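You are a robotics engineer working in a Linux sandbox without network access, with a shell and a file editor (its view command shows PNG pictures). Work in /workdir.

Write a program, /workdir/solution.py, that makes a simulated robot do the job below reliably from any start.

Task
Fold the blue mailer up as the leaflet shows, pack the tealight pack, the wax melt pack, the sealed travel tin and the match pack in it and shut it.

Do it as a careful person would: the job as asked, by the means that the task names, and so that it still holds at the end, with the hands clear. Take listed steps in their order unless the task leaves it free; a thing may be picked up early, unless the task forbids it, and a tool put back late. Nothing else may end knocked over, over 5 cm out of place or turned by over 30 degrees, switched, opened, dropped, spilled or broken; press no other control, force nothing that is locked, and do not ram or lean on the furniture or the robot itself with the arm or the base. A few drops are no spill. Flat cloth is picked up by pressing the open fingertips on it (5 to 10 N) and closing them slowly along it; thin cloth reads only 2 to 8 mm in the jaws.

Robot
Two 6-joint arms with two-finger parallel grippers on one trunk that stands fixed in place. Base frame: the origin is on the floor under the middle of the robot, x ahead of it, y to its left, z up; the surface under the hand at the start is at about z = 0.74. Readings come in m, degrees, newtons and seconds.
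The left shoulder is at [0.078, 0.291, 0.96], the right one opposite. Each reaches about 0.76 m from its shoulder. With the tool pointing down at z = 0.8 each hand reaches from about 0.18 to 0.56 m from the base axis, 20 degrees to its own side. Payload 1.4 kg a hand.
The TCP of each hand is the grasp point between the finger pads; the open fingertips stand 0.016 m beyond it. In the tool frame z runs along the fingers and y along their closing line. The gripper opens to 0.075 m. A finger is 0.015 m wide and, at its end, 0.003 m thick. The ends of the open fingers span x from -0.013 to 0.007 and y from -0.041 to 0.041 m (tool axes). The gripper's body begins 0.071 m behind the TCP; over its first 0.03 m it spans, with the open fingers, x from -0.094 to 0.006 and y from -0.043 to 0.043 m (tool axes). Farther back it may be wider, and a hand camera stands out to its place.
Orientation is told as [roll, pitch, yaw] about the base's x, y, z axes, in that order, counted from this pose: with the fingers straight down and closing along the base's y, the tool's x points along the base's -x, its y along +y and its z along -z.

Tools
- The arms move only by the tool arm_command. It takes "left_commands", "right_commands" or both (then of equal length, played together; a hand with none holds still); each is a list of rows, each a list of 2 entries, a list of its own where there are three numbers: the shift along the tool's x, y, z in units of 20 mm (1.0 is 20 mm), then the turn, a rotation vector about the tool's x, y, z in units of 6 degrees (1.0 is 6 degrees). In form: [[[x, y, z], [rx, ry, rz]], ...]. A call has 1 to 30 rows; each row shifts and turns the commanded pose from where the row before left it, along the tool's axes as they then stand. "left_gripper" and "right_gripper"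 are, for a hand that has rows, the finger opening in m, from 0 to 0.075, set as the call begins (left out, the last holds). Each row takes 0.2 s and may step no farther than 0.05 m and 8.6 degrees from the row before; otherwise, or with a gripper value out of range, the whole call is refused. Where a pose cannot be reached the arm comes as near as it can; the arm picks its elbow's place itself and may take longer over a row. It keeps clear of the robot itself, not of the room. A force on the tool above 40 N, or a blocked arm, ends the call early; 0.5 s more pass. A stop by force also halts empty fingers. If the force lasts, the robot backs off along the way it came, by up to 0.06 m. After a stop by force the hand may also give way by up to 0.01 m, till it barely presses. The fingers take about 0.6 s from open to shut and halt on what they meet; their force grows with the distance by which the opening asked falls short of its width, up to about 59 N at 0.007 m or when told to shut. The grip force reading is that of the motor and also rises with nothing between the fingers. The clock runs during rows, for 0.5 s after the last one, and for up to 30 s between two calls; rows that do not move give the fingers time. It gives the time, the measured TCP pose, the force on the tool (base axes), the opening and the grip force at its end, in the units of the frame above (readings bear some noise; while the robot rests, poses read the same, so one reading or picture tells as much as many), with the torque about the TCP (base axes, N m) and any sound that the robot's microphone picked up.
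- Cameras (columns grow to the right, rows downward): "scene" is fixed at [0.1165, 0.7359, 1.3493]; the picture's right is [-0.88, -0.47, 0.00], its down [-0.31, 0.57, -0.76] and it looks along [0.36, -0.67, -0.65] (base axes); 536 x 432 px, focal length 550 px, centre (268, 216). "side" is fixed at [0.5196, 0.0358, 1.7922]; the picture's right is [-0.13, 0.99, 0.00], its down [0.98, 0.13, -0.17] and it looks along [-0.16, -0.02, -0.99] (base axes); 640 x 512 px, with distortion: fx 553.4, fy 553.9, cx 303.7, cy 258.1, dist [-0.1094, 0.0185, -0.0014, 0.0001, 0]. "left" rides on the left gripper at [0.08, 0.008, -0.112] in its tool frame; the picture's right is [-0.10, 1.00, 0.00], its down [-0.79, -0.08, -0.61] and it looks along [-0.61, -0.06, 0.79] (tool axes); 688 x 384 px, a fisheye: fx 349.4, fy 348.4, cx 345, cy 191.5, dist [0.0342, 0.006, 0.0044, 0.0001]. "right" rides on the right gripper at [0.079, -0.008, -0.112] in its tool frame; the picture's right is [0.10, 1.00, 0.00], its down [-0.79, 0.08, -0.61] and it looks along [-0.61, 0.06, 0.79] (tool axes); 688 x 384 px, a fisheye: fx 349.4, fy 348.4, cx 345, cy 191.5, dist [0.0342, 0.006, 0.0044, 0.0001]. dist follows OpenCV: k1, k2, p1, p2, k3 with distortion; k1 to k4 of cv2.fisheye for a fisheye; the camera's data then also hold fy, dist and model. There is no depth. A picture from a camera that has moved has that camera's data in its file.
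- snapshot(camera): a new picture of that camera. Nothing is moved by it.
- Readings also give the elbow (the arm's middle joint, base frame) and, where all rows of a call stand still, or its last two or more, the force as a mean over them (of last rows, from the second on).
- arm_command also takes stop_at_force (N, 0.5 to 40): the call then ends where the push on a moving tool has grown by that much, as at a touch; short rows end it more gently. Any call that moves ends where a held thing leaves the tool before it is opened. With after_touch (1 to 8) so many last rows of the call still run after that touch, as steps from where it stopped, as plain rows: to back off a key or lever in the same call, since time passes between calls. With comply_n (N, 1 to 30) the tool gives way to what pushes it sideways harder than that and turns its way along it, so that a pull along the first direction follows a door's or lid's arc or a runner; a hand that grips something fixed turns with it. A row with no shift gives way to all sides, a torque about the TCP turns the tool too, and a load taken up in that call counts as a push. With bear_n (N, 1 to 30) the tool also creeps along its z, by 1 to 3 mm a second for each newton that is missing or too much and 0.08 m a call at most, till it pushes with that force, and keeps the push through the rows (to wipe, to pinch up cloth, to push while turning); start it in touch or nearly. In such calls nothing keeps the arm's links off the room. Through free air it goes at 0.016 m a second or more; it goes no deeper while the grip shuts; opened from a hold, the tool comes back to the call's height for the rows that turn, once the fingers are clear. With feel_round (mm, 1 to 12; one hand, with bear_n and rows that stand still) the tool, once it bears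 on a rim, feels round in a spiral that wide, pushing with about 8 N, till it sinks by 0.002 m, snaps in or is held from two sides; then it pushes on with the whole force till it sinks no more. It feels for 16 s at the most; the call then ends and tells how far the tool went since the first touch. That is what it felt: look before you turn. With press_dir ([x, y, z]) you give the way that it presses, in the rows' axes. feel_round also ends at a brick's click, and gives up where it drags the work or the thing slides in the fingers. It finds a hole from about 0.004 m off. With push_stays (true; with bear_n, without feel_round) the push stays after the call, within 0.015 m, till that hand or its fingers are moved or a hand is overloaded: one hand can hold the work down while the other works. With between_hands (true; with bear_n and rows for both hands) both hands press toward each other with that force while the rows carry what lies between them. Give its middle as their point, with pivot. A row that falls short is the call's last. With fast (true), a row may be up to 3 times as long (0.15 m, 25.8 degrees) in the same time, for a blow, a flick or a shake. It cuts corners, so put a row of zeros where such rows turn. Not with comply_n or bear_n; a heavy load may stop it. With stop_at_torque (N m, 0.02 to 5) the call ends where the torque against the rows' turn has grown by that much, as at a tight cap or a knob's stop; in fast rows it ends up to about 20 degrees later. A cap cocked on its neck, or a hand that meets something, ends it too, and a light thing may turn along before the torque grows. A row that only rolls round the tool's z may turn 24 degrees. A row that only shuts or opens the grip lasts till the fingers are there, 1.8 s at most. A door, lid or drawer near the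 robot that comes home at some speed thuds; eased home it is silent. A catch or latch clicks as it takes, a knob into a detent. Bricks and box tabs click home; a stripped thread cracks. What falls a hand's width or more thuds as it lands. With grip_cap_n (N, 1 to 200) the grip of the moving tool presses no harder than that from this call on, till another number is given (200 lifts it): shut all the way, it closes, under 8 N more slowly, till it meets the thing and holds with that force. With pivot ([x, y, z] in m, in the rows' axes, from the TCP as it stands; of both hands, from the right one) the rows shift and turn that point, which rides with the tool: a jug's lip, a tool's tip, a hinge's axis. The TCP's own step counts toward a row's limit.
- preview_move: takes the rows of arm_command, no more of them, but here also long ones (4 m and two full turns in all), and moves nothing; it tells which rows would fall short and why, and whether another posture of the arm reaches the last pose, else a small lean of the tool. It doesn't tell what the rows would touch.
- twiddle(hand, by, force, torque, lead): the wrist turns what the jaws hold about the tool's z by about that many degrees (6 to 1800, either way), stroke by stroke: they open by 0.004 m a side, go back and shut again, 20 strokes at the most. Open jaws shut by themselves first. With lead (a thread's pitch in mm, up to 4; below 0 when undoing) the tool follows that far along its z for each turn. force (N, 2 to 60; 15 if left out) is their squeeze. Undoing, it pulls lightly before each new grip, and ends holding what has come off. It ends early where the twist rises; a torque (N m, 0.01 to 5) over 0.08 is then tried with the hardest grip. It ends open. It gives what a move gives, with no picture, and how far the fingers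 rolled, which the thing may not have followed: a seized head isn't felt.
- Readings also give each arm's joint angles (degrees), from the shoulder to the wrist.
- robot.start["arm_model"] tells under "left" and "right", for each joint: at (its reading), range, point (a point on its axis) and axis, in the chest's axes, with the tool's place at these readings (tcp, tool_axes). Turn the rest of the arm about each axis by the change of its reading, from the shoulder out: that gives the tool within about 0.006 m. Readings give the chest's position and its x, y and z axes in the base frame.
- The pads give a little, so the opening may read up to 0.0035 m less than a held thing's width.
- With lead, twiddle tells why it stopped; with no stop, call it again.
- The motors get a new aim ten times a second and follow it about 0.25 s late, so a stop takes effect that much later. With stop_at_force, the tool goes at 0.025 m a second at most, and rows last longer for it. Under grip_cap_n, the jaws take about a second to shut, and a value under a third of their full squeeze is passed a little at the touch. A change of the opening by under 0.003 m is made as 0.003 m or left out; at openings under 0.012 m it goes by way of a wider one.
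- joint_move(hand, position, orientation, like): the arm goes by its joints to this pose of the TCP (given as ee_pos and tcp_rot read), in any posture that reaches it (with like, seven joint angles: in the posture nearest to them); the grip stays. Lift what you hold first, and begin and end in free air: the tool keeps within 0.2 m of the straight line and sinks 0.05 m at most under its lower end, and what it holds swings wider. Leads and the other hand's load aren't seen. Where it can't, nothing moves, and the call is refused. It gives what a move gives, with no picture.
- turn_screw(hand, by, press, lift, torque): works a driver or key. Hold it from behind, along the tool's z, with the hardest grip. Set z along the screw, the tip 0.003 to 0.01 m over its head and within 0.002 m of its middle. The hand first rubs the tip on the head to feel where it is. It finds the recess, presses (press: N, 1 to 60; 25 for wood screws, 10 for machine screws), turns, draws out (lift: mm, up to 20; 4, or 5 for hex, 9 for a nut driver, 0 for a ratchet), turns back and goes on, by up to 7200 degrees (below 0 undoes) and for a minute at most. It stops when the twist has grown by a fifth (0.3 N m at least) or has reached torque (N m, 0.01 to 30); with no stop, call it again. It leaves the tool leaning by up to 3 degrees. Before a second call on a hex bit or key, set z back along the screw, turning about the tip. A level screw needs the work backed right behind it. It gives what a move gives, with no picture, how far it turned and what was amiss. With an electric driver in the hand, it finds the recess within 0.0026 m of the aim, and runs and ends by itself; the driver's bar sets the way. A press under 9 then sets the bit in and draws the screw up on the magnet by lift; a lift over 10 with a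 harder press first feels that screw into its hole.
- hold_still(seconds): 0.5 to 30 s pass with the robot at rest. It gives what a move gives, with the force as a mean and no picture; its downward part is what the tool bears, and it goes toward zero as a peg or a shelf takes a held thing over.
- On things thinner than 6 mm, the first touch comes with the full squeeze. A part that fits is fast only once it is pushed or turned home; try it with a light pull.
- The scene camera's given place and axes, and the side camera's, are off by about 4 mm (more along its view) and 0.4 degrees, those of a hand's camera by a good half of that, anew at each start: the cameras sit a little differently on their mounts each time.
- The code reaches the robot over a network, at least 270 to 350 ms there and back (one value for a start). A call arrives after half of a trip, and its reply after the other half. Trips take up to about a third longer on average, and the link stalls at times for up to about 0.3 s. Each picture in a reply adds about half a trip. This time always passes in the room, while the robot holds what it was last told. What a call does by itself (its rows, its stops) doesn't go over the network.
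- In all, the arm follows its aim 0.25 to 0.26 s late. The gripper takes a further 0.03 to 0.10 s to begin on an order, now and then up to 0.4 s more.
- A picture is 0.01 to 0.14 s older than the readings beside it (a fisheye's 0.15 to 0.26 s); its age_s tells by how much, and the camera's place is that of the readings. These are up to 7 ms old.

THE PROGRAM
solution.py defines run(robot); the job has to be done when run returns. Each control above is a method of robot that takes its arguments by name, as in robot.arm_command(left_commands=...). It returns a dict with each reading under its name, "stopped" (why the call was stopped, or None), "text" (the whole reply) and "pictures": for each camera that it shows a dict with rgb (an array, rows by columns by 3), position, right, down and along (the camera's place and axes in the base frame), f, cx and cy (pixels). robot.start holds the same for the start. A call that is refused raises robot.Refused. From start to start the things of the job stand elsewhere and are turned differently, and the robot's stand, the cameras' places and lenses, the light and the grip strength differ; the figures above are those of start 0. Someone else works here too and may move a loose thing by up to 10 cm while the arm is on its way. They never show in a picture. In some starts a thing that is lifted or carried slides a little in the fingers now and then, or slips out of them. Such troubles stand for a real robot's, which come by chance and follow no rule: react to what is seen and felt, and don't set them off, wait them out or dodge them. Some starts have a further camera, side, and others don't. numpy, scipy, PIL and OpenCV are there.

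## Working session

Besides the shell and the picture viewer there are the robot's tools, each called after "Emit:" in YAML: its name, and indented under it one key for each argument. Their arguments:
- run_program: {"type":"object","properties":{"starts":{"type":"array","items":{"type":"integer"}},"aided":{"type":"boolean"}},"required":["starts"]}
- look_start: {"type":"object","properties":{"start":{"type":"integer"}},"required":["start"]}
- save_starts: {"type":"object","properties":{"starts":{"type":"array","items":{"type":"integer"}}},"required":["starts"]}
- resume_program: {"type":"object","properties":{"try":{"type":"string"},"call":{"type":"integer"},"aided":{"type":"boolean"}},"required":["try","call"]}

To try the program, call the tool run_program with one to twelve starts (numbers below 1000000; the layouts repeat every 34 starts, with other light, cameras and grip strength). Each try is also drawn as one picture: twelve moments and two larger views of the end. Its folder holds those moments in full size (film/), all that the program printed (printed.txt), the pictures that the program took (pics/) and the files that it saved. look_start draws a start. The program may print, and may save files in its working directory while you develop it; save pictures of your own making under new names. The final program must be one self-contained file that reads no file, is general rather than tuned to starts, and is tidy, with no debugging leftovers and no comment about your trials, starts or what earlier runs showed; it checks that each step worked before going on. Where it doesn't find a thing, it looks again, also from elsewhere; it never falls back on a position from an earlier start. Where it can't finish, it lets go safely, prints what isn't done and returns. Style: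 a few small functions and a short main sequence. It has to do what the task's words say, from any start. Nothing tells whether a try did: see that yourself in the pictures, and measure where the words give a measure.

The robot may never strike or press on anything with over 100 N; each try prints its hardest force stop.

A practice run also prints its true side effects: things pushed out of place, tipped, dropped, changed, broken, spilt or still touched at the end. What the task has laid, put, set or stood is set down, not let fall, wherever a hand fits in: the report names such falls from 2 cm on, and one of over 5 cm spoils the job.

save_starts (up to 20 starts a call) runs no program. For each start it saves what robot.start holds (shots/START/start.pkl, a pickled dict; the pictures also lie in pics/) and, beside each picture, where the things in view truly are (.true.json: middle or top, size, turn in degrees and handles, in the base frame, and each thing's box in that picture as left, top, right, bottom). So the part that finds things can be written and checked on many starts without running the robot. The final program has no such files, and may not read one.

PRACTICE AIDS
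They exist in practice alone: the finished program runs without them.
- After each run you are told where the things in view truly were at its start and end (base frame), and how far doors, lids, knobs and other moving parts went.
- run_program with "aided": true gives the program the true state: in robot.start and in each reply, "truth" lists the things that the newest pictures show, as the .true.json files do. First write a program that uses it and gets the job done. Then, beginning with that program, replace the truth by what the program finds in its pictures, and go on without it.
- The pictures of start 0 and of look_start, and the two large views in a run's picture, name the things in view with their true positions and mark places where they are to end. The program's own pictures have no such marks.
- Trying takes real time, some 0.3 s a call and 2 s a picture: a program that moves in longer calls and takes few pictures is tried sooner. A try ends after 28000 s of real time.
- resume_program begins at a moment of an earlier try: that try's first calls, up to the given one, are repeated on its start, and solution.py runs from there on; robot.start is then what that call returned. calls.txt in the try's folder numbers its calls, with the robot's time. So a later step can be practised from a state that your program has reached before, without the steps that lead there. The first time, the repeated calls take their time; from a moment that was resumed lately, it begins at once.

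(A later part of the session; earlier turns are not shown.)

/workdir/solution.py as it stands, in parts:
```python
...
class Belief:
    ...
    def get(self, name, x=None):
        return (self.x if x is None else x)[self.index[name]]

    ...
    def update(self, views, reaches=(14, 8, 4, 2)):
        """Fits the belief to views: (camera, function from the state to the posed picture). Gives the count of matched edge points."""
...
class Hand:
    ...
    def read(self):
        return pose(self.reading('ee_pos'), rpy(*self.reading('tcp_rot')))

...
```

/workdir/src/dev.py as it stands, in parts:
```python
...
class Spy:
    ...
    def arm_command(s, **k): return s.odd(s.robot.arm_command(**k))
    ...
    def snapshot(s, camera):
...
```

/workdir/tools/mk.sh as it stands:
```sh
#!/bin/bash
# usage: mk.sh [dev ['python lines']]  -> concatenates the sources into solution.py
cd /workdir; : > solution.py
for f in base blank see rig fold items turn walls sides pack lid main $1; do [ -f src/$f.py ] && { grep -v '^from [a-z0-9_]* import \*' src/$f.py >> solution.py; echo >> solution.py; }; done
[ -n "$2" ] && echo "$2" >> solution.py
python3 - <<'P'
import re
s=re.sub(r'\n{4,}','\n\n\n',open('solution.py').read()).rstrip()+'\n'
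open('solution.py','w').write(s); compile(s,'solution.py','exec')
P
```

View /workdir/view/a.png

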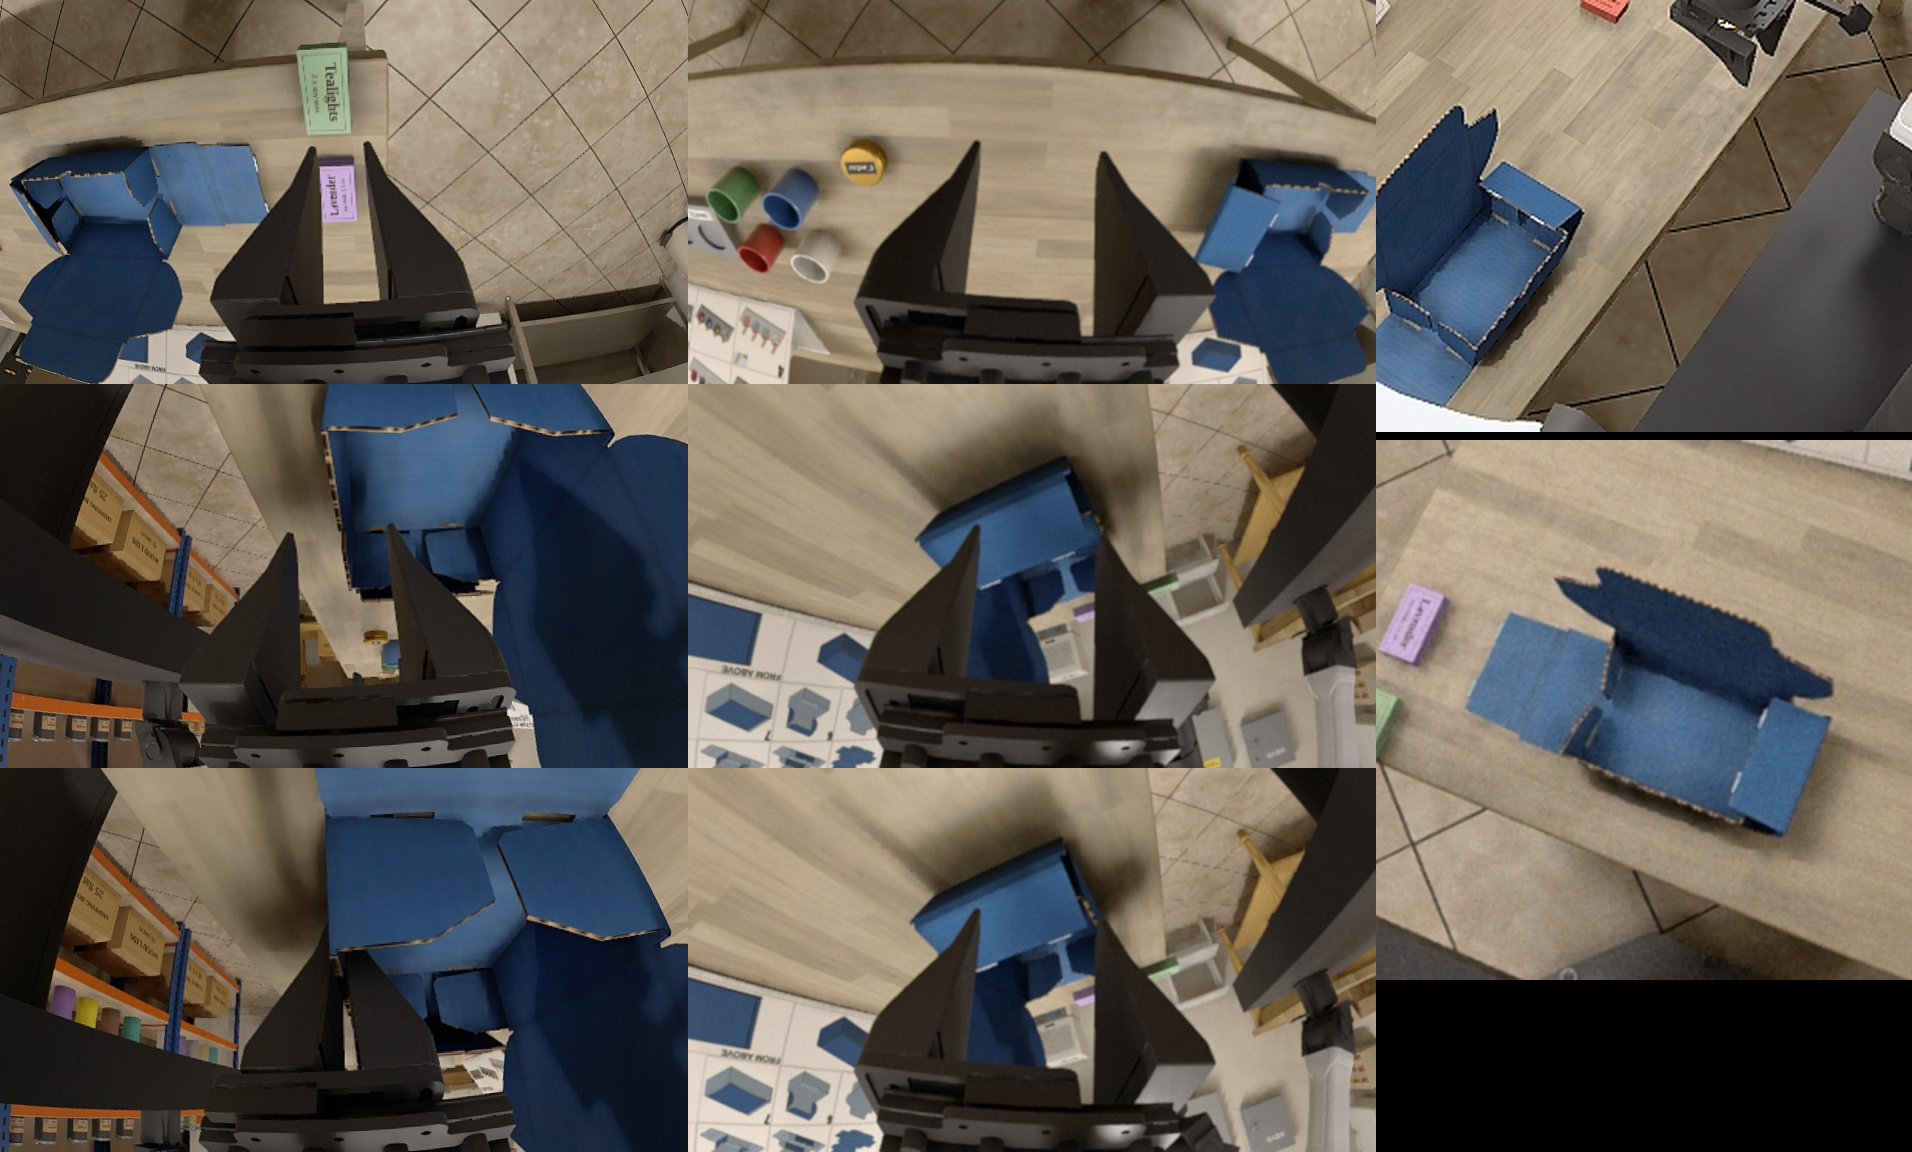

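```bash
cd /workdir && cat src/blank.py && cat tools/replay.py | head -60 && cat src/dev.py
```

```text
from base import *

TABLE = 0.74
CARD = 0.0025
TIN = 'sealed travel tin'
ITEMS = {'tealight pack': (82, 42, 19), 'wax melt pack': (75, 40, 18), TIN: (50, 50, 21), 'match pack': (56, 36, 17)}


def mirrored(points):
    return points + [(-x, y) for x, y in points[::-1]]


def build_panels():
    """name -> (parent, point on the crease, its axis, outline) in mm, in the flat blank's frame; the base tips about its back edge."""
    X, Y = np.array([1.0, 0, 0]), np.array([0, 1.0, 0])
    panels = {
        'base': (None, (0, 59), -X, mirrored([(93, -59), (93, 59)])),
        'front': ('base', (0, -59), -X, mirrored([(0, -106), (6, -108), (9, -112), (10, -116.5), (90, -116.5), (90, -59)])),
        'back': ('base', (0, 59), X, mirrored([(90, 59), (90, 117)])),
        'lid': ('back', (0, 117), X, mirrored([(82, 117), (82, 231.4)])),
        'tuck': ('lid', (0, 231.4), X, mirrored([(77.5, 231.4), (77.5, 264), (75, 273), (69, 280), (60, 283)])),
    }
    ear = [(90, 62), (140, 62), (145, 66), (145, 98), (121, 112), (90, 115)]
    for side, s in (('L', -1), ('R', 1)):
        parts = {
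            'outer': ('base', 93.2, [(93.2, -59.5), (151.2, -59.5), (151.2, 59.5), (93.2, 59.5)]),
            'top': ('outer' + side, 151.2, [(151.2, -55.5), (158, -55.5), (158, 55.5), (151.2, 55.5)]),
            'inner': ('top' + side, 158, [(158, -55.5), (214, -52.5), (214, 52.5), (158, 55.5)]),
            'fear': ('front', 90, [(x, -y) for x, y in ear[::-1]]),
            'bear': ('back', 90, ear),
            'wing': ('lid', 82, [(82, 120), (92, 122), (103, 129), (113, 139), (122, 152), (131, 168), (131, 207), (82, 225)]),
        }
        for name, (parent, x, outline) in parts.items():
            panels[name + side] = (parent, (s * x, 0), -s * Y, [(s * u, v) for u, v in outline][::s])
    return panels


PANELS = build_panels()


def crease_pose(name, angle):
    _, point, axis, _ = PANELS[name]
    R, p = turn(axis, angle), np.array([*point, CARD * 500]) / 1000
    return pose(p - R @ p, R)


def panel_pose(name, angles):
    parent = PANELS[name][0]
    return (panel_pose(parent, angles) if parent else np.eye(4)) @ crease_pose(name, angles[name])


def panel_poses(angles):
    poses = {}
    for name, (parent, *_) in PANELS.items():
        poses[name] = poses.get(parent, np.eye(4)) @ crease_pose(name, angles.get(name, 0.0))
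    return poses
"""Offline replay of a look: job=load(run, ids); job.look(); show(job)"""
import sys,glob,pickle; sys.path.insert(0,'/workdir/src'); sys.path.insert(0,'/workdir/tools')
from main import *
from logs import entry,folder
SHORT = {'front wall': 'front', 'back wall': 'back', 'lid': 'lid', 'tuck flap': 'tuck'}
for _s, _n in (('L', 'left'), ('R', 'right')):
    for _k, _v in {'front ear': 'fear', 'back ear': 'bear', 'outer wall': 'outer', 'wall top': 'top', 'inner wall': 'inner', 'lid wing': 'wing'}.items(): SHORT[_n + ' ' + _k] = _v + _s
def upgrade(x, cov):
    if len(x) < len(Belief().x):
        x, cov = np.insert(x, 3, 0), np.insert(np.insert(cov, 3, 0, 0), 3, 0, 1); cov[3, 3] = 0.0025
    return x, cov
def load(run,ids):
    E=[entry(run,i) for i in ids]; S=pickle.load(open(sorted(glob.glob(folder(run)+'/state_*_c*.pkl'))[0],'rb'))
    rig=Rig.__new__(Rig); rig.belief=Belief(); rig.belief.x,rig.belief.cov=upgrade(E[0]['x'].copy(),E[0]['cov'].copy()); rig.hands={}; rig.fixed=S['fixed']
    for h,(cmd,mount,shift,kin) in S['H'].items():
        H=rig.hands[h]=Hand.__new__(Hand); H.rig,H.name,H.mount,H.shift=rig,NAME[h],mount,shift; H.kin=Kin.__new__(Kin); H.kin.__dict__.update(kin)
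    V={}
    for L in E:
        c=L['cam']; pic=dict(L['raw'],rgb=L['pic']['rgb'])
        if L['q'] is None: pic['robot']=[project(pic,apply(T,BULK)) for T in L['true'].values()]
        if L['q'] is None: V[c]=(lambda pic,c:lambda x:posed(pic,camera_pose(pic)@twist(rig.belief.get(c,x))))(pic,c)
        else:
            H=rig.hands[c[0].upper()]; pic['robot']=L['pic'].get('fingers') or L['pic']['robot']
            V[c]=(lambda pic,H,q:lambda x:posed(pic,H.corrected(q,x)@twist(rig.belief.get('jitter',x))@pose(-H.shift)@H.mount))(pic,H,L['q'])
    rig.view=lambda c:(c,V[c]); job=Job(rig); job.cams=tuple(V); T={}
    for L in E: T.update({t['name']:t for t in L['truth'] or []})
    job.T=T; job.A={SHORT[k[12:]]:t['now'] for k,t in T.items() if k[12:] in SHORT and 'now' in t}; return job
def show(job,*names):
    B=job.belief; m=job.T.get('blue mailer'); p=B.get('place'); a=B.angles()
    return ('err %.0f %.0f %.0f tilt %s '%(*(p[:2]-m['centre'][:2])*1000,(np.degrees(p[2])-m['yaw']+180)%360-180,m['tilt']) if m else '')+' '.join('%s=%.0f(%s)'%(n,a[n],'%.0f'%job.A[n] if n in job.A else '?') for n in names)
def looks(run,pattern):
    import re
    for l in open(folder(run)+'/log.txt'):
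        m=re.search(r'#(\d+) LOOK \S*'+pattern,l)
        if m: yield int(m.group(1))
from main import *
import pickle, time, sys, traceback, glob
np.set_printoptions(precision=4, suppress=True, linewidth=200)
SHORT = {'front wall': 'front', 'back wall': 'back', 'lid': 'lid', 'tuck flap': 'tuck'}
for _s, _n in (('L', 'left'), ('R', 'right')):
    for _k, _v in {'front ear': 'fear', 'back ear': 'bear', 'outer wall': 'outer', 'wall top': 'top', 'inner wall': 'inner', 'lid wing': 'wing'}.items():
        SHORT[_n + ' ' + _k] = _v + _s
class DEV:
    n = 0; calls = 0; truth = {}; fresh = {}; seen = {}; job = None; file = None; matched = 0; stop = None; resume = None; start = None; peeks = (); experiment = None; call = None; retry = False; cams = ('scene',)
def caller():
    f, o = sys._getframe(1), []
    while f:
        n = f.f_code.co_name
        if n not in ('work', 'help', 'move', 'send', 'play', 'run', 'dev_run', 'go', '<listcomp>', '<lambda>', 'view', 'arm_command', 'snapshot', 'look', 'joint_move', 'odd') and not n.startswith('dev_'):
            o.append(n)
        f = f.f_back
        if len(o) == 2 or f is None or f.f_code.co_name == 'dev_run': break
    return '/'.join(o[::-1])
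def log(*a):
    print('%6.1f c%d' % (DEV.job.rig.last['clock'] if DEV.job else 0, DEV.calls), *a, file=DEV.file, flush=True)
class Spy:
    def __init__(s, robot): s.robot, s.start, s.Refused = robot, robot.start, robot.Refused
    def odd(s, r):
        DEV.calls += 1
        odd = [l for l in r['text'].split('\n') if not l.startswith(('clock', 'left_', 'right_', 'chest', 'stopped')) and 'joints allow' not in l and 'stops so far' not in l]
        if odd or r['stopped']: log('!!', caller(), r['stopped'] or '', *odd)
        return r
    def arm_command(s, **k): return s.odd(s.robot.arm_command(**k))
    def joint_move(s, **k): log('joint_move'); return s.odd(s.robot.joint_move(**k))
    def hold_still(s, **k): return s.odd(s.robot.hold_still(**k))
    def snapshot(s, camera):
        r = s.robot.snapshot(camera=camera); DEV.n += 1; DEV.calls += 1
        now = {t['name']: t for t in r.get('truth') or []}; DEV.truth.update(now); DEV.fresh.update(now)
        pic, rig = r['pictures'][camera], DEV.job.rig
        hand = next((h for h in rig.hands.values() if h.name == camera), None)
        p = hand.view(pic)(rig.belief.x) if hand else pic
        pickle.dump(dict(tag=caller(), cam=camera, pic=dict(p, rgb=cv2.imencode('.png', pic['rgb'][..., ::-1], [cv2.IMWRITE_PNG_COMPRESSION, 1])[1]), raw={k: v for k, v in pic.items() if k != 'rgb'},
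                         q=hand and hand.bent(camera_pose(pic) @ np.linalg.inv(hand.mount)), truth=r.get('truth'), true={h: H.true() for h, H in rig.hands.items()},
                         w={h: H.reading('grip_width') for h, H in rig.hands.items()}, x=rig.belief.x.copy(), cov=rig.belief.cov.copy(), clock=rig.last['clock']), open('log_%03d.pkl' % DEV.n, 'wb'))
        return r
def true_angles(T): return {SHORT[k[12:]]: t['now'] for k, t in T.items() if k[12:] in SHORT and 'now' in t}
def versus(job, everything=False):
    B, T = job.belief, DEV.fresh; DEV.fresh = {}; A, p = true_angles(T), B.get('place')
    o = 'at %.0f %.0f %.0f' % (p[0] * 1000, p[1] * 1000, np.degrees(p[2]))
    if 'blue mailer' in T:
        m = T['blue mailer']; o += ' err %.0f %.0f %.0f' % (*(p[:2] - m['centre'][:2]) * 1000, (np.degrees(p[2]) - m['yaw'] + 180) % 360 - 180) + (' TILT%s' % m['tilt'] if m['tilt'] > 1 else '')
    for f, v in B.angles().items():
        t = A.get(f, v)
        if (f in A or everything > 1) and ((abs(t - v) > 4 and everything != 1) or abs(t - DEV.seen.get(f, 0)) > 2.5 or (everything > 1 and abs(t) > 2)):
            o += ' %s=%.0f(%s)' % (f, v, '%.0f' % t if f in A else '?'); DEV.seen[f] = t
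    return o
def wrap(owner, name, after):
    plain = owner[name] if isinstance(owner, dict) else getattr(owner, name)
    def dev_hook(*a, **k):
        t = time.process_time(); r = plain(*a, **k); after(r, time.process_time() - t, *a, **k); return r
    if isinstance(owner, dict): owner[name] = dev_hook
    else: setattr(owner, name, dev_hook)
def dev_update(r, t, B, views, *a):
    DEV.matched = r
    if caller().split('/')[-1] in ('calibrate', 'seek_mailer'): log('#%d' % DEV.n, caller(), 'n%d ag%.2f' % (r, B.agreement(views)), versus(DEV.job))
def dev_look(r, t, job, *a, **k): log('#%d LOOK' % DEV.n, caller(), 'n%d ag%.2f' % (DEV.matched, job.belief.agreement(r)), versus(job), '%.1fs' % t)
def dev_move(r, t, rig, **k):
    job, o = DEV.job, ''
    for h in 'LR':
        if h in k:
            p, F = job.feel(h); g = k[h][-1] if isinstance(k[h], list) else k[h]; g = g[0] if isinstance(g, tuple) else g
            e = np.linalg.inv(job.frame())[:3, :3] @ (apply(rig.hands[h].true(), TIP) - apply(g, TIP)) * 1000
            o += ' | %s %.0f %.0f %.0f e %.0f %.0f %.0f F %.1f %.1f %.1f w%.1f' % (h, *p, *e, *F, rig.hands[h].opening())
    log(' ', caller(), o); save_state(job, None)
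    if caller().split('/')[-1] in DEV.peeks: peek(job, cams=DEV.cams)
def dev_note(r, t, job, views, names, *a):
    o = ''
    for n in names:
        T = DEV.fresh.get(n); p = job.items.get(n)
        o += ' | %s ' % n[:6] + ('%.0f %.0f %.0f' % (p[0] * 1000, p[1] * 1000, np.degrees(p[2])) if n in r else 'unseen')
        if T: o += ' err %.0f %.0f %.0f' % (*(p[:2] - T['centre'][:2]) * 1000, (np.degrees(p[2]) - T['yaw'] + 90) % 180 - 90) if n in r else ' (in view at %s)' % T['centre']
    DEV.fresh = {}; log('#%d ITEM' % DEV.n, caller(), o)
def dev_felt(r, t, arc, near):
    if arc.axes is not None: log('    felt %s %.0f>%.1f T%.1f' % (arc.crease, near, *r))
def dev_wedge(r, t, job): log('    wedge lid %.0f tuck %.0f' % r)
wrap(globals(), 'felt_lid', dev_wedge)
def dev_pause(r, t, rig, s):
    if 'pause' in DEV.peeks: peek(DEV.job, 'paused', DEV.cams)
wrap(Rig, 'pause', dev_pause); wrap(Belief, 'update', dev_update); wrap(Job, 'look', dev_look); wrap(Rig, 'move', dev_move); wrap(globals(), 'note_items', dev_note); wrap(Arc, 'felt', dev_felt)
def dev_withdraw(job, plain=Job.withdraw):
    why = str(sys.exc_info()[1])[:70]; log('!! WITHDRAW', why); print('retry at %.0f c%d:' % (job.rig.last['clock'], DEV.calls), why); peek(job, 'failed', ('scene',)); plain(job)
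Job.withdraw = dev_withdraw
def peek(job, tag='', cams=('scene', 'left', 'right')):
    for c in cams: job.rig.view(c)
    o = versus(job, 2 if tag in ('end', 'failed') else 1); log('#%d PEEK' % DEV.n, tag, o); return o
def save_state(job, k):
    rig = job.rig
    S = dict(k=k, clock=rig.last['clock'], calls=DEV.calls, x=rig.belief.x, cov=rig.belief.cov, fixed=rig.fixed, job={a: b for a, b in job.__dict__.items() if a not in ('rig', 'belief', 'room')}, room=job.room and job.room.__dict__,
             ee=np.r_[rig.last['left_ee_pos'], rig.last['right_ee_pos']], H={h: (H.cmd, H.mount, H.shift, H.kin.__dict__) for h, H in rig.hands.items()})
    if k: pickle.dump(S, open('state_%s_c%d.pkl' % (k, DEV.calls), 'wb'))
    else:
        with open('states.pkl', 'ab') as f: pickle.dump(S, f)
def stream(f):
    with open(f, 'rb') as f:
        while f.peek(1): yield pickle.load(f)
def upgrade(x, cov):
    if len(x) < len(Belief().x):
        x, cov = np.insert(x, 3, 0), np.insert(np.insert(cov, 3, 0, 0), 3, 0, 1); cov[3, 3] = 0.0025
    return x, cov
def load_state(robot):
    ee = np.r_[robot.start['left_ee_pos'], robot.start['right_ee_pos']]
    files = glob.glob('/workdir/runs/%s*/%s' % (DEV.resume or '', 'states.pkl' if DEV.experiment else 'state_*_c*.pkl'))
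    S = min((S for f in files for S in stream(f)), key=lambda S: abs(S['clock'] - robot.start['clock']) * 0.0002 + abs(ee - S['ee']).sum() if DEV.call is None else abs(S['calls'] - DEV.call))
    rig = Rig.__new__(Rig); rig.robot, rig.last, rig.belief, rig.fixed, rig.clicks, rig.hands, rig.mishaps = robot, robot.start, Belief(), S['fixed'], 0, {}, 0
    rig.belief.x, rig.belief.cov = upgrade(S['x'], S['cov'])
    for h, (cmd, mount, shift, kin) in S['H'].items():
        H = rig.hands[h] = Hand.__new__(Hand); H.rig, H.name, H.cmd, H.mount, H.shift = rig, NAME[h], cmd, mount, shift
        H.kin = Kin.__new__(Kin); H.kin.__dict__.update(kin)
    job = Job(rig); job.__dict__.update(S['job']); job.room = Room.__new__(Room); job.room.__dict__.update(S['room']); DEV.calls = S['calls']
    print('resumed', S['k'], S['calls'], 'clock', S['clock'], robot.start['clock'], 'ee off %.4f' % abs(ee - S['ee']).max())
    return job, S['k'] and [s.__name__ for s in STEPS].index(S['k'])
def dev_run(robot):
    DEV.file = open('log.txt', 'w'); robot = Spy(robot)
    job, first = load_state(robot) if robot.start['clock'] > 1 else (Job(Rig(robot)), 0)
    DEV.job = job; steps = [DEV.experiment] if DEV.experiment and robot.start['clock'] > 1 else STEPS[first:]
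    for step in steps:
        if step in STEPS[1:]: save_state(job, step.__name__)
        log('=====', step.__name__)
        try:
            attempt(job, step) if DEV.retry else step(job)
        except (Failed, robot.Refused) as why:
            log('FAILED', why); print('FAILED in', step.__name__, 'at', job.rig.last['clock'], str(why)[:90]); peek(job, 'failed'); return
        except Exception:
            print(traceback.format_exc()[-900:]); log(traceback.format_exc()); return
        if step.__name__ == DEV.stop: break
    if step in STEPS[:-1]: save_state(job, STEPS[STEPS.index(step) + 1].__name__)
    print('END', job.rig.last['clock']); peek(job, 'end')
run = dev_run
```

```bash
cd /workdir && cat > /tmp/probe3.py <<'E'
import numpy as np
from scipy.spatial.transform import Rotation as Rot
DOWN = np.diag([-1., 1, -1])
def show(robot, s, tag):
    T = {}
    for cam in ('side', 'scene'):
        r = robot.snapshot(camera=cam)
        T.update({t['name']: t for t in r.get('truth') or []})
    m = T.get('blue mailer', {})
    A = {k[12:]: t['now'] for k, t in T.items() if 'now' in t}
    print(tag, m.get('centre'), m.get('yaw'), m.get('tilt'), [A.get(k) for k in ('right outer wall', 'right wall top', 'right inner wall', 'right front ear', 'right back ear', 'front wall', 'back wall')],
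          s['right_ee_pos'], s['right_tcp_rot'], s['right_grip_width'], s['right_finger_force'], s['right_wrist_force'], [l for l in s['text'].split('\n') if 'heard' in l])
def go(robot, s, d, n=3, wait=2, **k):
    R = Rot.from_euler('xyz', s['right_tcp_rot'], degrees=True).as_matrix() @ DOWN
    v = R.T @ np.array([d[1], -d[0], d[2]]) / 20 / n
    return robot.arm_command(right_commands=[[v.tolist(), [0, 0, 0]]] * n + [[[0, 0, 0], [0, 0, 0]]] * wait, **k)
def run(robot):
    s = robot.start
    show(robot, s, 'start')
    for c in ('left', 'right'): robot.snapshot(camera=c)
    for d in ((8, 0, 0), (-16, 0, 0), (8, 0, 0), (0, 8, 0), (0, -16, 0), (0, 8, 0)):
        s = go(robot, s, d); show(robot, s, d)
E
cp /tmp/probe3.py solution.py
```

```text
(no output)
```

Emit:
resume_program:
  try: "095_start128"
  call: 265
  aided: true

```text
start 128: the program ran to its end; ended at 514 s after 22 calls; force stops 0; side effects: sampler box front is still touched; sampler box right side is still touched; sampler box right inner is still touched; picture: runs/098_start128/film.png
truly, at the start (base frame, m): blue mailer middle [0.469, -0.128, 0.741], turned -142.0 degrees; tealight pack middle [0.427, 0.141, 0.749], turned -77.0 degrees; blue mailer inside top [0.471, -0.131, 0.743], turned -142.0 degrees; wax melt pack middle [0.62, 0.143, 0.749], turned -128.0 degrees; sealed travel tin middle [0.395, -0.505, 0.75], turned -86.0 degrees; match pack middle [0.541, -0.435, 0.748], turned -177.0 degrees; blue mailer right inner wall middle [0.321, -0.242, 0.741], turned to 0.0 degrees (shut 90.0, open 0.0); blue mailer right wall top middle [0.346, -0.223, 0.741], turned to 0.0 degrees (shut 90.0, open 0.0); blue mailer right back ear middle [0.43, -0.267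, 0.741], turned to 0.0 degrees (shut 90.0, open 0.0); blue mailer right outer wall middle [0.372, -0.203, 0.741], turned to -0.0 degrees (shut 90.0, open 0.0); blue mailer right lid wing middle [0.494, -0.33, 0.741], turned to 0.0 degrees (shut 90.0, open 0.0); blue mailer right front ear middle [0.324, -0.13, 0.741], turned to -0.0 degrees (shut 90.0, open 0.0); blue mailer back wall middle [0.523, -0.198, 0.741], turned to -0.0 degrees (shut 90.0, open 0.0); blue mailer lid middle [0.575, -0.266, 0.741], turned to -0.0 degrees (shut 90.0, open 0.0); blue mailer front wall middle [0.415, -0.059, 0.741], turned to 0.0 degrees (shut 90.0, open 0.0); blue mailer tuck flap middle [0.626, -0.332, 0.741], turned to -0.0 degrees (shut 90.0, open 0.0)
truly, at the end (base frame, m): blue mailer middle [0.426, 0.007, 0.741], turned -90.0 degrees; tealight pack middle [0.315, 0.303, 0.749], turned 0.0 degrees; wax melt pack middle [0.429, 0.305, 0.749], turned -179.0 degrees; sealed travel tin middle [0.395, -0.505, 0.75], turned -86.0 degrees; match pack middle [0.541, -0.435, 0.748], turned -177.0 degrees; blue mailer right front ear middle [0.395, -0.084, 0.769], turned to 89.6 degrees (shut 90.0, open 0.0); blue mailer right outer wall middle [0.427, -0.087, 0.771], turned to 90.0 degrees (shut 90.0, open 0.0); blue mailer right inner wall middle [0.427, -0.08, 0.773], turned to 111.1 degrees (shut 90.0, open 0.0); blue mailer right wall top middle [0.427, -0.083, 0.801], turned to 68.9 degrees (shut 90.0, open 0.0); blue mailer left front ear middle [0.393, 0.093, 0.769], turned to 96.2 degrees (shut 90.0, open 0.0); blue mailer front wall middle [0.368, 0.006, 0.77], turned to 91.3 degrees (shut 90.0, open 0.0); blue mailer right back ear middle [0.461, -0.083, 0.771],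 turned to 89.6 degrees (shut 90.0, open 0.0); blue mailer left outer wall middle [0.425, 0.129, 0.742], turned to 0.8 degrees (shut 90.0, open 0.0); blue mailer left back ear middle [0.46, 0.093, 0.771], turned to 98.5 degrees (shut 90.0, open 0.0); blue mailer back wall middle [0.487, 0.007, 0.771], turned to 86.4 degrees (shut 90.0, open 0.0); blue mailer left wall top middle [0.425, 0.161, 0.742], turned to 1.3 degrees (shut 90.0, open 0.0)
truly, parts that move: blue mailer right inner wall turns from 90 (shut) to 0 (open) degrees: 0 at the start, 0 to 112.1 on the way, 111.1 at the end; blue mailer right wall top turns from 90 (shut) to 0 (open) degrees: 0 at the start, 0 to 74.2 on the way, 68.9 at the end; blue mailer right back ear turns from 90 (shut) to 0 (open) degrees: 0 at the start, 0 to 98.7 on the way, 89.6 at the end; blue mailer right outer wall turns from 90 (shut) to 0 (open) degrees: -0 at the start, -0 to 90.3 on the way, 90 at the end; blue mailer right lid wing turns from 90 (shut) to 0 (open) degrees: 0 at the start, 0 to 0 on the way, 0 at the end; blue mailer right front ear turns from 90 (shut) to 0 (open) degrees: -0 at the start, -0 to 96.1 on the way, 89.6 at the end; blue mailer back wall turns from 90 (shut) to 0 (open) degrees: -0 at the start, -0 to 87.8 on the way, 86.4 at the end; blue mailer lid turns from 90 (shut) to 0 (open) degrees: -0 at the start, -0 to -0 on the way, -0 at the end
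start [0.426, 0.007, 0.741] -90.0 0 [90.1, 68.3, 111.7, 89.7, 89.7, 91.3, 86.4] [0.4017, -0.0805, 0.764] [-0.3, -25.8, 2.7] 0.0084 37.8 [0.7, 0.3, 18.0] []
(8, 0, 0) [0.426, 0.007, 0.741] -90.0 0 [90.1, 68.0, 112.1, 89.6, 89.6, 91.3, 86.4] [0.4009, -0.0824, 0.7632] [0.6, -26.0, 2.6] 0.0084 38.3 [0.4, 4.9, 16.2] []
(-16, 0, 0) [0.426, 0.007, 0.741] -90.0 0 [90.3, 68.6, 111.4, 89.8, 89.8, 91.3, 86.4] [0.4006, -0.0781, 0.7638] [-0.8, -25.4, 2.9] 0.0084 38.0 [-1.9, -2.7, 18.1] []
(8, 0, 0) [0.426, 0.007, 0.741] -90.0 0 [90.1, 68.6, 111.4, 89.6, 89.7, 91.3, 86.4] [0.4017, -0.0807, 0.7638] [-0.4, -25.6, 2.6] 0.0084 37.9 [1.0, 1.3, 17.8] []
(0, 8, 0) [0.426, 0.007, 0.741] -90.0 0 [90.3, 68.6, 111.4, 89.8, 89.8, 91.3, 86.4] [0.4027, -0.0807, 0.7635] [-0.7, -25.0, 2.9] 0.0084 38.7 [-6.6, 0.5, 20.7] []
(0, -16, 0) [0.426, 0.007, 0.741] -90.0 0 [90.0, 68.8, 111.2, 89.6, 89.6, 91.3, 86.4] [0.3991, -0.0796, 0.7629] [0.1, -26.1, 2.7] 0.0084 37.8 [2.6, 0.9, 16.3] []
(0, 8, 0) [0.426, 0.007, 0.741] -90.0 0 [90.0, 68.9, 111.1, 89.6, 89.6, 91.3, 86.4] [0.4018, -0.081, 0.7636] [0.1, -26.1, 2.5] 0.0084 37.8 [-2.9, 0.7, 17.1] []
```

```bash
cd /workdir && tools/mk.sh; cat tools/lg.sh; tools/lg.sh 096.128 fold_sides | cut -c1-220
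```

```text
#!/bin/bash
# lg.sh RUN.START [from-step] [grep-pattern]: the log without the holder's part
r=${1%%.*}; s=${1#*.}; f=$(ls -d /workdir/runs/$(printf %03d $((10#$r)))_start$s)/log.txt
awk -v k="===== ${2:-}" 'index($0,k){f=1} f' $f | grep -E "${3:-.}" | sed -E 's/^ *([0-9]+)\.[0-9] /\1 /; s/  +/ /g; s/; the commanded pose is now the measured one//; s/ at [-0-9]+ [-0-9]+ [-0-9]+ err/ err/; s/ [0-9.]+s$//; s/ [a-z_]+\// /' | cut -c1-${W:-170}
450 c239 ===== fold_sides
455 c240 carry | L -46 -45 25 e 2 1 -0 F -0.4 0.0 0.5 w2.2
457 c241 bear | L -47 -62 24 e 3 -0 -1 F -0.6 0.6 -9.2 w2.2
457 c244 #82 LOOK fold_sides n538 ag0.99 err -8 -2 -0 fearL=78(95) fearR=81(96)
461 c245 right_back | L -48 -57 24 e 2 1 -1 F -0.5 0.6 -9.3 w2.2 | R 98 89 86 e -0 3 1 F -0.4 0.2 -0.2 w75.0
465 c246 right_back | L -48 -57 24 e 2 1 -1 F -0.6 1.5 -10.9 w2.2 | R 100 20 82 e 2 -1 -4 F 0.4 -1.2 0.5 w75.0
467 c247 right_back | L -48 -57 24 e 2 1 -1 F -0.5 0.7 -9.3 w2.2 | R 160 50 86 e -0 2 1 F -0.3 0.2 -0.3 w75.0
467 c250 #85 LOOK right_back n599 ag0.99 err -8 -2 -0 fearL=78(95)
473 c251 roll_side | L -47 -57 25 e 3 0 -0 F -0.6 0.7 -9.3 w2.2 | R 264 -12 52 e -1 3 2 F -0.4 0.0 -0.8 w0.0
475 c252 heel | L -61 -57 50 e -2 0 -5 F -0.3 -0.4 2.3 w2.2
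477 c253 roll_side | R 188 -13 7 e 3 2 -3 F -0.9 0.5 -0.1 w0.0
480 c254 bear | L -52 -59 24 e -2 -1 -1 F -0.1 1.1 -16.3 w2.2
482 c255 roll_side | L -52 -57 25 e -2 0 -0 F 0.9 1.3 -18.9 w2.2 | R 159 -13 70 e -6 2 1 F 0.2 -0.4 2.0 w0.0
482 c258 #88 LOOK roll_side n343 ag0.98 err -6 -3 1 fearL=78(95) outerR=37(40) topR=11(8) innerR=11(7) fearR=82(96)
487 c259 roll_side | L -48 -59 24 e -1 1 -1 F 0.4 1.1 -16.1 w2.2 | R 81 -14 66 e 2 1 1 F -1.5 0.5 -2.8 w46.5
490 c260 curl_side | L -48 -59 24 e -1 0 -1 F -0.2 1.1 -16.0 w2.2 | R 70 -13 30 e -5 2 0 F 1.1 -0.1 -2.2 w46.5
491 c261 latch_side | L -48 -59 24 e -1 0 -1 F -0.2 1.2 -16.1 w2.2 | R 79 -12 29 e 0 3 5 F -0.9 1.5 -4.8 w30.5
491 c262 #89 PEEK err -6 -3 1 back=90(88) outerR=90(90) topR=68(99) innerR=100(49) bearR=100(94)
493 c263 latch_side | L -48 -59 24 e -1 0 -1 F -0.2 1.1 -16.0 w2.2 | R 79 -15 13 e -1 -0 -1 F -0.0 0.5 -3.9 w30.5
493 c264 #90 PEEK err -6 -3 1 innerR=100(58)
496 c265 latch_side | L -48 -59 24 e -1 1 -1 F -0.1 1.1 -16.1 w2.2 | R 89 -14 13 e 1 1 1 F -0.4 0.9 -1.2 w8.4
496 c266 #91 PEEK err -7 -4 -0 topR=68(72) innerR=100(108) fearR=82(90) bearR=100(90)
497 c267 latch_side | L -48 -59 24 e -1 1 -1 F -0.1 1.1 -16.1 w2.2 | R 88 -14 13 e -2 1 -1 F -0.1 -0.2 0.6 w14.3
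497 c268 #92 PEEK err -7 -4 -0
499 c269 latch_side | L -48 -59 24 e -1 1 -1 F -0.1 1.1 -16.1 w2.2 | R 89 -13 13 e -1 2 -1 F 0.0 -0.2 0.8 w8.7
499 c270 #93 PEEK err -7 -4 -0
503 c271 latch_side | L -48 -59 24 e -1 1 -1 F -0.2 1.1 -16.0 w2.2 | R 89 -14 13 e -1 1 1 F -0.1 0.6 -18.4 w8.7
503 c272 #94 PEEK err -7 -3 -0
507 c273 latch_side | L -48 -59 24 e -1 1 -1 F -0.1 1.1 -16.1 w2.2 | R 89 -13 13 e -1 2 1 F -0.0 0.2 -0.4 w8.7
507 c274 #95 PEEK err -7 -3 -0
509 c275 latch_side | L -48 -59 24 e -1 1 -1 F -0.1 1.1 -16.1 w2.2 | R 91 -14 13 e 1 1 -1 F 0.1 -0.2 0.9 w13.7
509 c276 #96 PEEK err -7 -3 -0
511 c277 latch_side | L -48 -59 24 e -1 1 -1 F -0.1 1.1 -16.1 w2.2 | R 90 -14 13 e -0 1 -1 F 0.3 -0.4 1.1 w9.0
511 c278 #97 PEEK err -7 -3 -0
511 c279 !! latch_side heard: click, click
515 c279 latch_side | L -48 -59 24 e -1 1 -1 F -0.1 1.1 -16.0 w2.2 | R 89 -16 10 e -1 -1 -2 F 0.4 0.0 -16.8 w9.2
515 c280 #98 PEEK err -7 -3 -0 topR=68(81) innerR=100(100)
519 c281 latch_side | L -48 -59 24 e -1 1 -1 F -0.1 1.1 -16.1 w2.2 | R 89 -15 10 e -1 0 -2 F 0.4 -0.1 1.2 w9.0
519 c282 #99 PEEK err -7 -3 -0
521 c283 latch_side | L -48 -59 24 e -1 1 -1 F -0.1 1.1 -16.1 w2.2 | R 89 -14 10 e -1 1 -2 F 0.4 -0.1 1.2 w35.0
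521 c284 #100 PEEK err -7 -3 -0
524 c285 latch_side | L -48 -59 24 e -1 1 -1 F -0.1 1.1 -16.1 w2.2 | R 118 -13 107 e -2 2 -3 F -0.1 -0.5 1.9 w35.0
524 c286 #101 PEEK err -7 -3 -0
524 c289 #104 LOOK fold_sides n447 ag0.99 err -8 -2 -0 fearL=78(95)
529 c290 let_go | L -47 -56 24 e -1 3 -1 F 0.0 -0.1 0.3 w2.2
530 c291 let_go | L -46 -55 25 e -0 4 0 F 0.0 0.0 -0.0 w40.0
532 c292 let_go | L -47 -58 89 e -1 1 -6 F -1.0 -0.4 2.7 w40.0
534 c293 stand_by | L 171 -40 106 e 1 0 -4 F 0.6 -0.6 2.5 w40.0
537 c294 hover | R -50 -54 86 e -0 4 1 F 0.4 -0.1 -0.3 w40.0
537 c297 #107 LOOK hover n351 ag0.99 err -7 0 -1 fearL=78(95)
542 c298 pinch | R -50 -54 26 e 0 4 1 F 0.7 0.3 -0.9 w40.0
544 c299 pinch | R -49 -54 27 e 1 4 2 F 0.7 0.2 -0.9 w2.2
545 c300 bear | R -51 -53 27 e -1 5 2 F 0.9 0.5 -11.0 w2.2
548 c301 roll_side | L 265 -14 47 e 0 1 -3 F 0.2 -0.4 1.1 w0.0 | R -51 -53 27 e -1 5 2 F 0.8 0.4 -10.9 w2.2
550 c302 heel | R -62 -61 50 e -3 -3 -6 F -0.1 0.3 1.8 w2.2
552 c303 roll_side | L 185 -15 4 e 0 -0 -6 F 1.1 -0.1 1.9 w0.0
555 c304 bear | R -51 -57 27 e -1 1 2 F 0.9 0.8 -17.5 w2.2
557 c305 roll_side | L 160 -14 69 e -5 1 -0 F 0.4 -0.3 2.3 w0.0 | R -51 -58 27 e -1 0 2 F 1.9 0.8 -20.0 w2.2
557 c308 #110 LOOK roll_side n341 ag0.99 err -8 -1 -0 outerL=43(41) topL=9(8) innerL=8(7) fearL=78(95)
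562 c309 roll_side | L 83 -13 66 e 3 2 0 F -1.8 0.9 -3.1 w46.2 | R -47 -61 27 e -2 1 2 F 1.5 0.8 -17.6 w2.2
565 c310 curl_side | L 73 -12 28 e -2 3 -2 F 1.0 -0.6 -1.0 w46.2 | R -47 -61 27 e -2 1 2 F 0.9 0.8 -17.5 w2.2
566 c311 latch_side | L 83 -12 23 e 4 3 -1 F -0.5 0.2 -1.6 w28.8 | R -47 -61 27 e -2 1 2 F 0.9 0.8 -17.5 w2.2
566 c312 #111 PEEK err -8 -1 -0 outerL=90(90) topL=68(99) innerL=100(52) bearL=99(94)
568 c313 latch_side | L 79 -15 11 e -1 -0 -3 F 0.0 -0.0 -2.4 w31.9 | R -47 -61 27 e -2 1 2 F 0.9 0.8 -17.5 w2.2
568 c314 #112 PEEK err -8 -1 -0 innerL=100(57)
570 c315 latch_side | L 92 -14 11 e 4 1 -1 F -0.7 -0.0 0.1 w8.4 | R -48 -61 27 e -3 1 2 F 0.9 0.8 -17.5 w2.2
570 c316 #113 PEEK err -9 -1 1 topL=68(69) innerL=100(111) fearL=78(90) bearL=99(90)
572 c317 latch_side | L 90 -14 11 e 0 1 -3 F -0.2 -0.5 1.6 w14.6 | R -48 -61 27 e -3 1 2 F 0.9 0.8 -17.5 w2.2
572 c318 #114 PEEK err -9 -1 1 innerL=100(105)
575 c319 latch_side | L 92 -13 11 e 2 2 -3 F -0.3 -1.1 1.9 w8.7 | R -48 -61 27 e -3 1 2 F 0.9 0.8 -17.5 w2.2
575 c320 #115 PEEK err -9 -1 1 innerL=100(111)
578 c321 latch_side | L 90 -16 11 e 0 -1 -1 F 0.1 0.8 -17.5 w8.7 | R -48 -61 27 e -3 1 2 F 0.9 0.8 -17.5 w2.2
578 c322 #116 PEEK err -9 -1 1
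582 c323 latch_side | L 93 -13 11 e 3 2 -1 F -0.3 -0.3 0.7 w8.4 | R -48 -61 27 e -3 1 2 F 0.9 0.8 -17.5 w2.2
582 c324 #117 PEEK err -9 -1 1
584 c325 latch_side | L 92 -13 11 e 2 2 -3 F -0.2 -1.0 1.8 w13.4 | R -48 -61 27 e -3 1 2 F 0.9 0.8 -17.5 w2.2
584 c326 #118 PEEK err -9 -1 1 innerL=100(108)
586 c327 latch_side | L 92 -13 11 e 2 2 -3 F -0.1 -0.8 1.9 w9.0 | R -48 -61 27 e -3 1 2 F 0.9 0.8 -17.5 w2.2
586 c328 #119 PEEK err -9 -1 -0
586 c329 !! latch_side heard: click, click
590 c329 latch_side | L 91 -15 9 e 1 -0 -3 F 0.5 0.1 -15.9 w9.0 | R -47 -61 27 e -3 1 2 F 0.9 0.7 -17.4 w2.2
590 c330 #120 PEEK err -9 -1 -0 topL=68(80) innerL=100(100)
593 c331 latch_side | L 92 -13 9 e 2 2 -3 F 0.1 -1.3 2.5 w9.0 | R -48 -61 27 e -3 1 2 F 0.9 0.7 -17.5 w2.2
593 c332 #121 PEEK err -9 -1 -0
596 c333 latch_side | L 92 -14 9 e 2 1 -3 F 0.1 -1.3 2.4 w35.0 | R -48 -61 27 e -3 1 2 F 0.9 0.7 -17.5 w2.2
596 c334 #122 PEEK err -9 -1 -0
599 c335 latch_side | L 120 -13 106 e 0 2 -4 F 0.3 -1.1 2.4 w35.0 | R -48 -61 27 e -3 1 2 F 0.9 0.7 -17.5 w2.2
599 c336 #123 PEEK err -9 -1 -0
599 c339 #126 LOOK fold_sides n240 ag0.99 err -8 -2 -0
604 c340 carry | R -46 -93 27 e -2 2 2 F 1.1 0.9 -2.1 w2.2
605 c341 let_go | R -46 -61 27 e -2 2 2 F 1.2 0.9 -2.2 w2.2
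607 c342 let_go | R -46 -61 26 e -1 2 1 F 0.5 0.5 -1.1 w40.3
609 c343 let_go | R -46 -62 90 e -2 1 -5 F -1.0 -0.0 2.2 w40.3
609 c346 #129 LOOK fold_sides n274 ag0.99 err -7 -1 -0
609 c349 #132 PEEK end err -7 -1 -0 front=90(91) back=89(?) lid=1(?) outerL=89(90) topL=80(80) innerL=99(99) fearL=90(90) bearL=90(90) outerR=90(90) topR=80(81) innerR=99
```

```bash
cd /workdir && python3 - <<'E'
s=open('/tmp/probe3.py').read()
s=s[:s.index('def run')]
open('/tmp/p3base.py','w').write(s)
E
cat /tmp/p3base.py - > solution.py <<'E'
def run(robot):
    s = robot.start
    s = go(robot, s, (0, 0, 40), 5); show(robot, s, 'unloaded')
    for w, d in ((8, 40), (9, 40), (10, 30), (8.5, 50)):
        s = go(robot, s, (0, 0, 0), 1, 1, right_gripper=0.014)
        s = go(robot, s, (0, 0, 0), 1, 2, right_gripper=w / 1000); show(robot, s, 'w%s' % w)
        s = go(robot, s, (0, 0, -d), 5); show(robot, s, ' push')
        s = go(robot, s, (0, 0, d), 5)
E
```

```text
(no output)
```

Emit:
resume_program:
  try: "095_start128"
  call: 265
  aided: true

```text
start 128: the program ran to its end; ended at 537 s after 35 calls; force stops 0; side effects: sampler box is still touched; sampler box front is still touched; sampler box right side is still touched; sampler box right inner is still touched; picture: runs/099_start128/film.png
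truly, at the start (base frame, m): blue mailer middle [0.469, -0.128, 0.741], turned -142.0 degrees; tealight pack middle [0.427, 0.141, 0.749], turned -77.0 degrees; blue mailer inside top [0.471, -0.131, 0.743], turned -142.0 degrees; wax melt pack middle [0.62, 0.143, 0.749], turned -128.0 degrees; sealed travel tin middle [0.395, -0.505, 0.75], turned -86.0 degrees; match pack middle [0.541, -0.435, 0.748], turned -177.0 degrees; blue mailer right inner wall middle [0.321, -0.242, 0.741], turned to 0.0 degrees (shut 90.0, open 0.0); blue mailer right wall top middle [0.346, -0.223, 0.741], turned to 0.0 degrees (shut 90.0, open 0.0); blue mailer right back ear middle [0.43, -0.267, 0.741], turned to 0.0 degrees (shut 90.0, open 0.0); blue mailer right outer wall middle [0.372, -0.203, 0.741], turned to -0.0 degrees (shut 90.0, open 0.0); blue mailer right lid wing middle [0.494, -0.33, 0.741], turned to 0.0 degrees (shut 90.0, open 0.0); blue mailer right front ear middle [0.324, -0.13, 0.741], turned to -0.0 degrees (shut 90.0, open 0.0); blue mailer back wall middle [0.523, -0.198, 0.741], turned to -0.0 degrees (shut 90.0, open 0.0); blue mailer lid middle [0.575, -0.266, 0.741], turned to -0.0 degrees (shut 90.0, open 0.0); blue mailer front wall middle [0.415, -0.059, 0.741], turned to 0.0 degrees (shut 90.0, open 0.0); blue mailer tuck flap middle [0.626, -0.332, 0.741], turned to -0.0 degrees (shut 90.0, open 0.0)
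truly, at the end (base frame, m): blue mailer middle [0.421, 0.002, 0.742], turned -91.0 degrees; tealight pack middle [0.315, 0.303, 0.749], turned 0.0 degrees; wax melt pack middle [0.429, 0.305, 0.749], turned -179.0 degrees; sealed travel tin middle [0.395, -0.505, 0.75], turned -86.0 degrees; match pack middle [0.541, -0.435, 0.748], turned -177.0 degrees; blue mailer right front ear middle [0.387, -0.088, 0.769], turned to 89.9 degrees (shut 90.0, open 0.0); blue mailer right outer wall middle [0.419, -0.091, 0.771], turned to 90.4 degrees (shut 90.0, open 0.0); blue mailer right inner wall middle [0.419, -0.085, 0.774], turned to 114.4 degrees (shut 90.0, open 0.0); blue mailer left front ear middle [0.39, 0.089, 0.769], turned to 96.2 degrees (shut 90.0, open 0.0); blue mailer right wall top middle [0.419, -0.088, 0.801], turned to 65.4 degrees (shut 90.0, open 0.0); blue mailer front wall middle [0.362, 0.003, 0.77], turned to 91.3 degrees (shut 90.0, open 0.0); blue mailer right back ear middle [0.454, -0.089, 0.771], turned to 89.9 degrees (shut 90.0, open 0.0); blue mailer left outer wall middle [0.423, 0.124, 0.742], turned to 0.8 degrees (shut 90.0, open 0.0); blue mailer left back ear middle [0.458, 0.087, 0.771], turned to 98.5 degrees (shut 90.0, open 0.0); blue mailer left wall top middle [0.424, 0.156, 0.742], turned to 1.2 degrees (shut 90.0, open 0.0); blue mailer back wall middle [0.482, 0.0, 0.771], turned to 85.6 degrees (shut 90.0, open 0.0)
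truly, parts that move: blue mailer right inner wall turns from 90 (shut) to 0 (open) degrees: 0 at the start, 0 to 114.4 on the way, 114.4 at the end; blue mailer right wall top turns from 90 (shut) to 0 (open) degrees: 0 at the start, 0 to 68.3 on the way, 65.4 at the end; blue mailer right back ear turns from 90 (shut) to 0 (open) degrees: 0 at the start, 0 to 90 on the way, 89.9 at the end; blue mailer right outer wall turns from 90 (shut) to 0 (open) degrees: -0 at the start, -0 to 90.4 on the way, 90.4 at the end; blue mailer right lid wing turns from 90 (shut) to 0 (open) degrees: 0 at the start, 0 to 0 on the way, 0 at the end; blue mailer right front ear turns from 90 (shut) to 0 (open) degrees: -0 at the start, -0 to 90 on the way, 89.9 at the end; blue mailer back wall turns from 90 (shut) to 0 (open) degrees: -0 at the start, -0 to 86.4 on the way, 85.6 at the end; blue mailer lid turns from 90 (shut) to 0 (open) degrees: -0 at the start, -0 to -0 on the way, -0 at the end
unloaded [0.422, 0.003, 0.742] -92.0 0 [90.2, 67.8, 112.2, 89.7, 89.7, 91.3, 86.4] [0.3952, -0.0837, 0.7669] [-0.7, -23.2, 1.4] 0.0087 38.4 [2.7, 2.5, -0.2] []
w8 [0.421, 0.002, 0.741] -92.0 0 [90.1, 67.2, 112.8, 89.7, 89.7, 91.3, 86.4] [0.3818, -0.0852, 0.7652] [-0.6, -19.8, 2.4] 0.0095 9.5 [4.7, 3.1, 0.0] []
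 push [0.421, 0.002, 0.741] -92.0 0 [90.4, 67.4, 112.6, 89.9, 90.0, 91.3, 86.4] [0.3828, -0.0841, 0.7622] [-0.3, -20.4, 2.3] 0.0095 10.0 [-2.3, 1.4, 20.8] []
w9 [0.421, 0.001, 0.742] -92.0 0 [90.3, 65.7, 114.3, 89.7, 89.8, 91.4, 85.6] [0.383, -0.0834, 0.766] [0.2, -19.6, 0.8] 0.0084 58.2 [-0.2, 0.5, 0.4] []
 push [0.421, 0.002, 0.742] -91.0 0 [90.2, 65.7, 114.3, 89.7, 89.8, 91.3, 85.6] [0.3829, -0.0832, 0.7631] [0.1, -19.6, 0.9] 0.0084 58.9 [-7.1, -4.1, 23.9] []
w10 [0.421, 0.001, 0.742] -91.0 0 [90.1, 65.4, 113.8, 89.7, 89.8, 91.3, 85.6] [0.3827, -0.0829, 0.7655] [0.2, -19.5, 1.3] 0.0098 1.4 [0.5, -0.1, 0.1] []
 push [0.421, 0.002, 0.742] -91.0 0 [90.1, 65.8, 113.7, 89.7, 89.8, 91.2, 85.6] [0.3834, -0.0831, 0.7597] [0.2, -19.6, 1.3] 0.0098 0.9 [-5.1, -4.1, 15.3] []
w8.5 [0.421, 0.001, 0.742] -91.0 0 [90.3, 65.6, 114.3, 89.8, 89.8, 91.3, 85.6] [0.3833, -0.0831, 0.7624] [0.1, -19.6, 1.2] 0.009 8.5 [0.7, 0.3, 0.3] []
 push [0.421, 0.002, 0.742] -91.0 0 [90.4, 65.7, 114.2, 90.0, 90.0, 91.1, 85.6] [0.3831, -0.0829, 0.7582] [0.1, -19.6, 1.2] 0.0092 8.8 [-9.9, -5.3, 28.9] []
```

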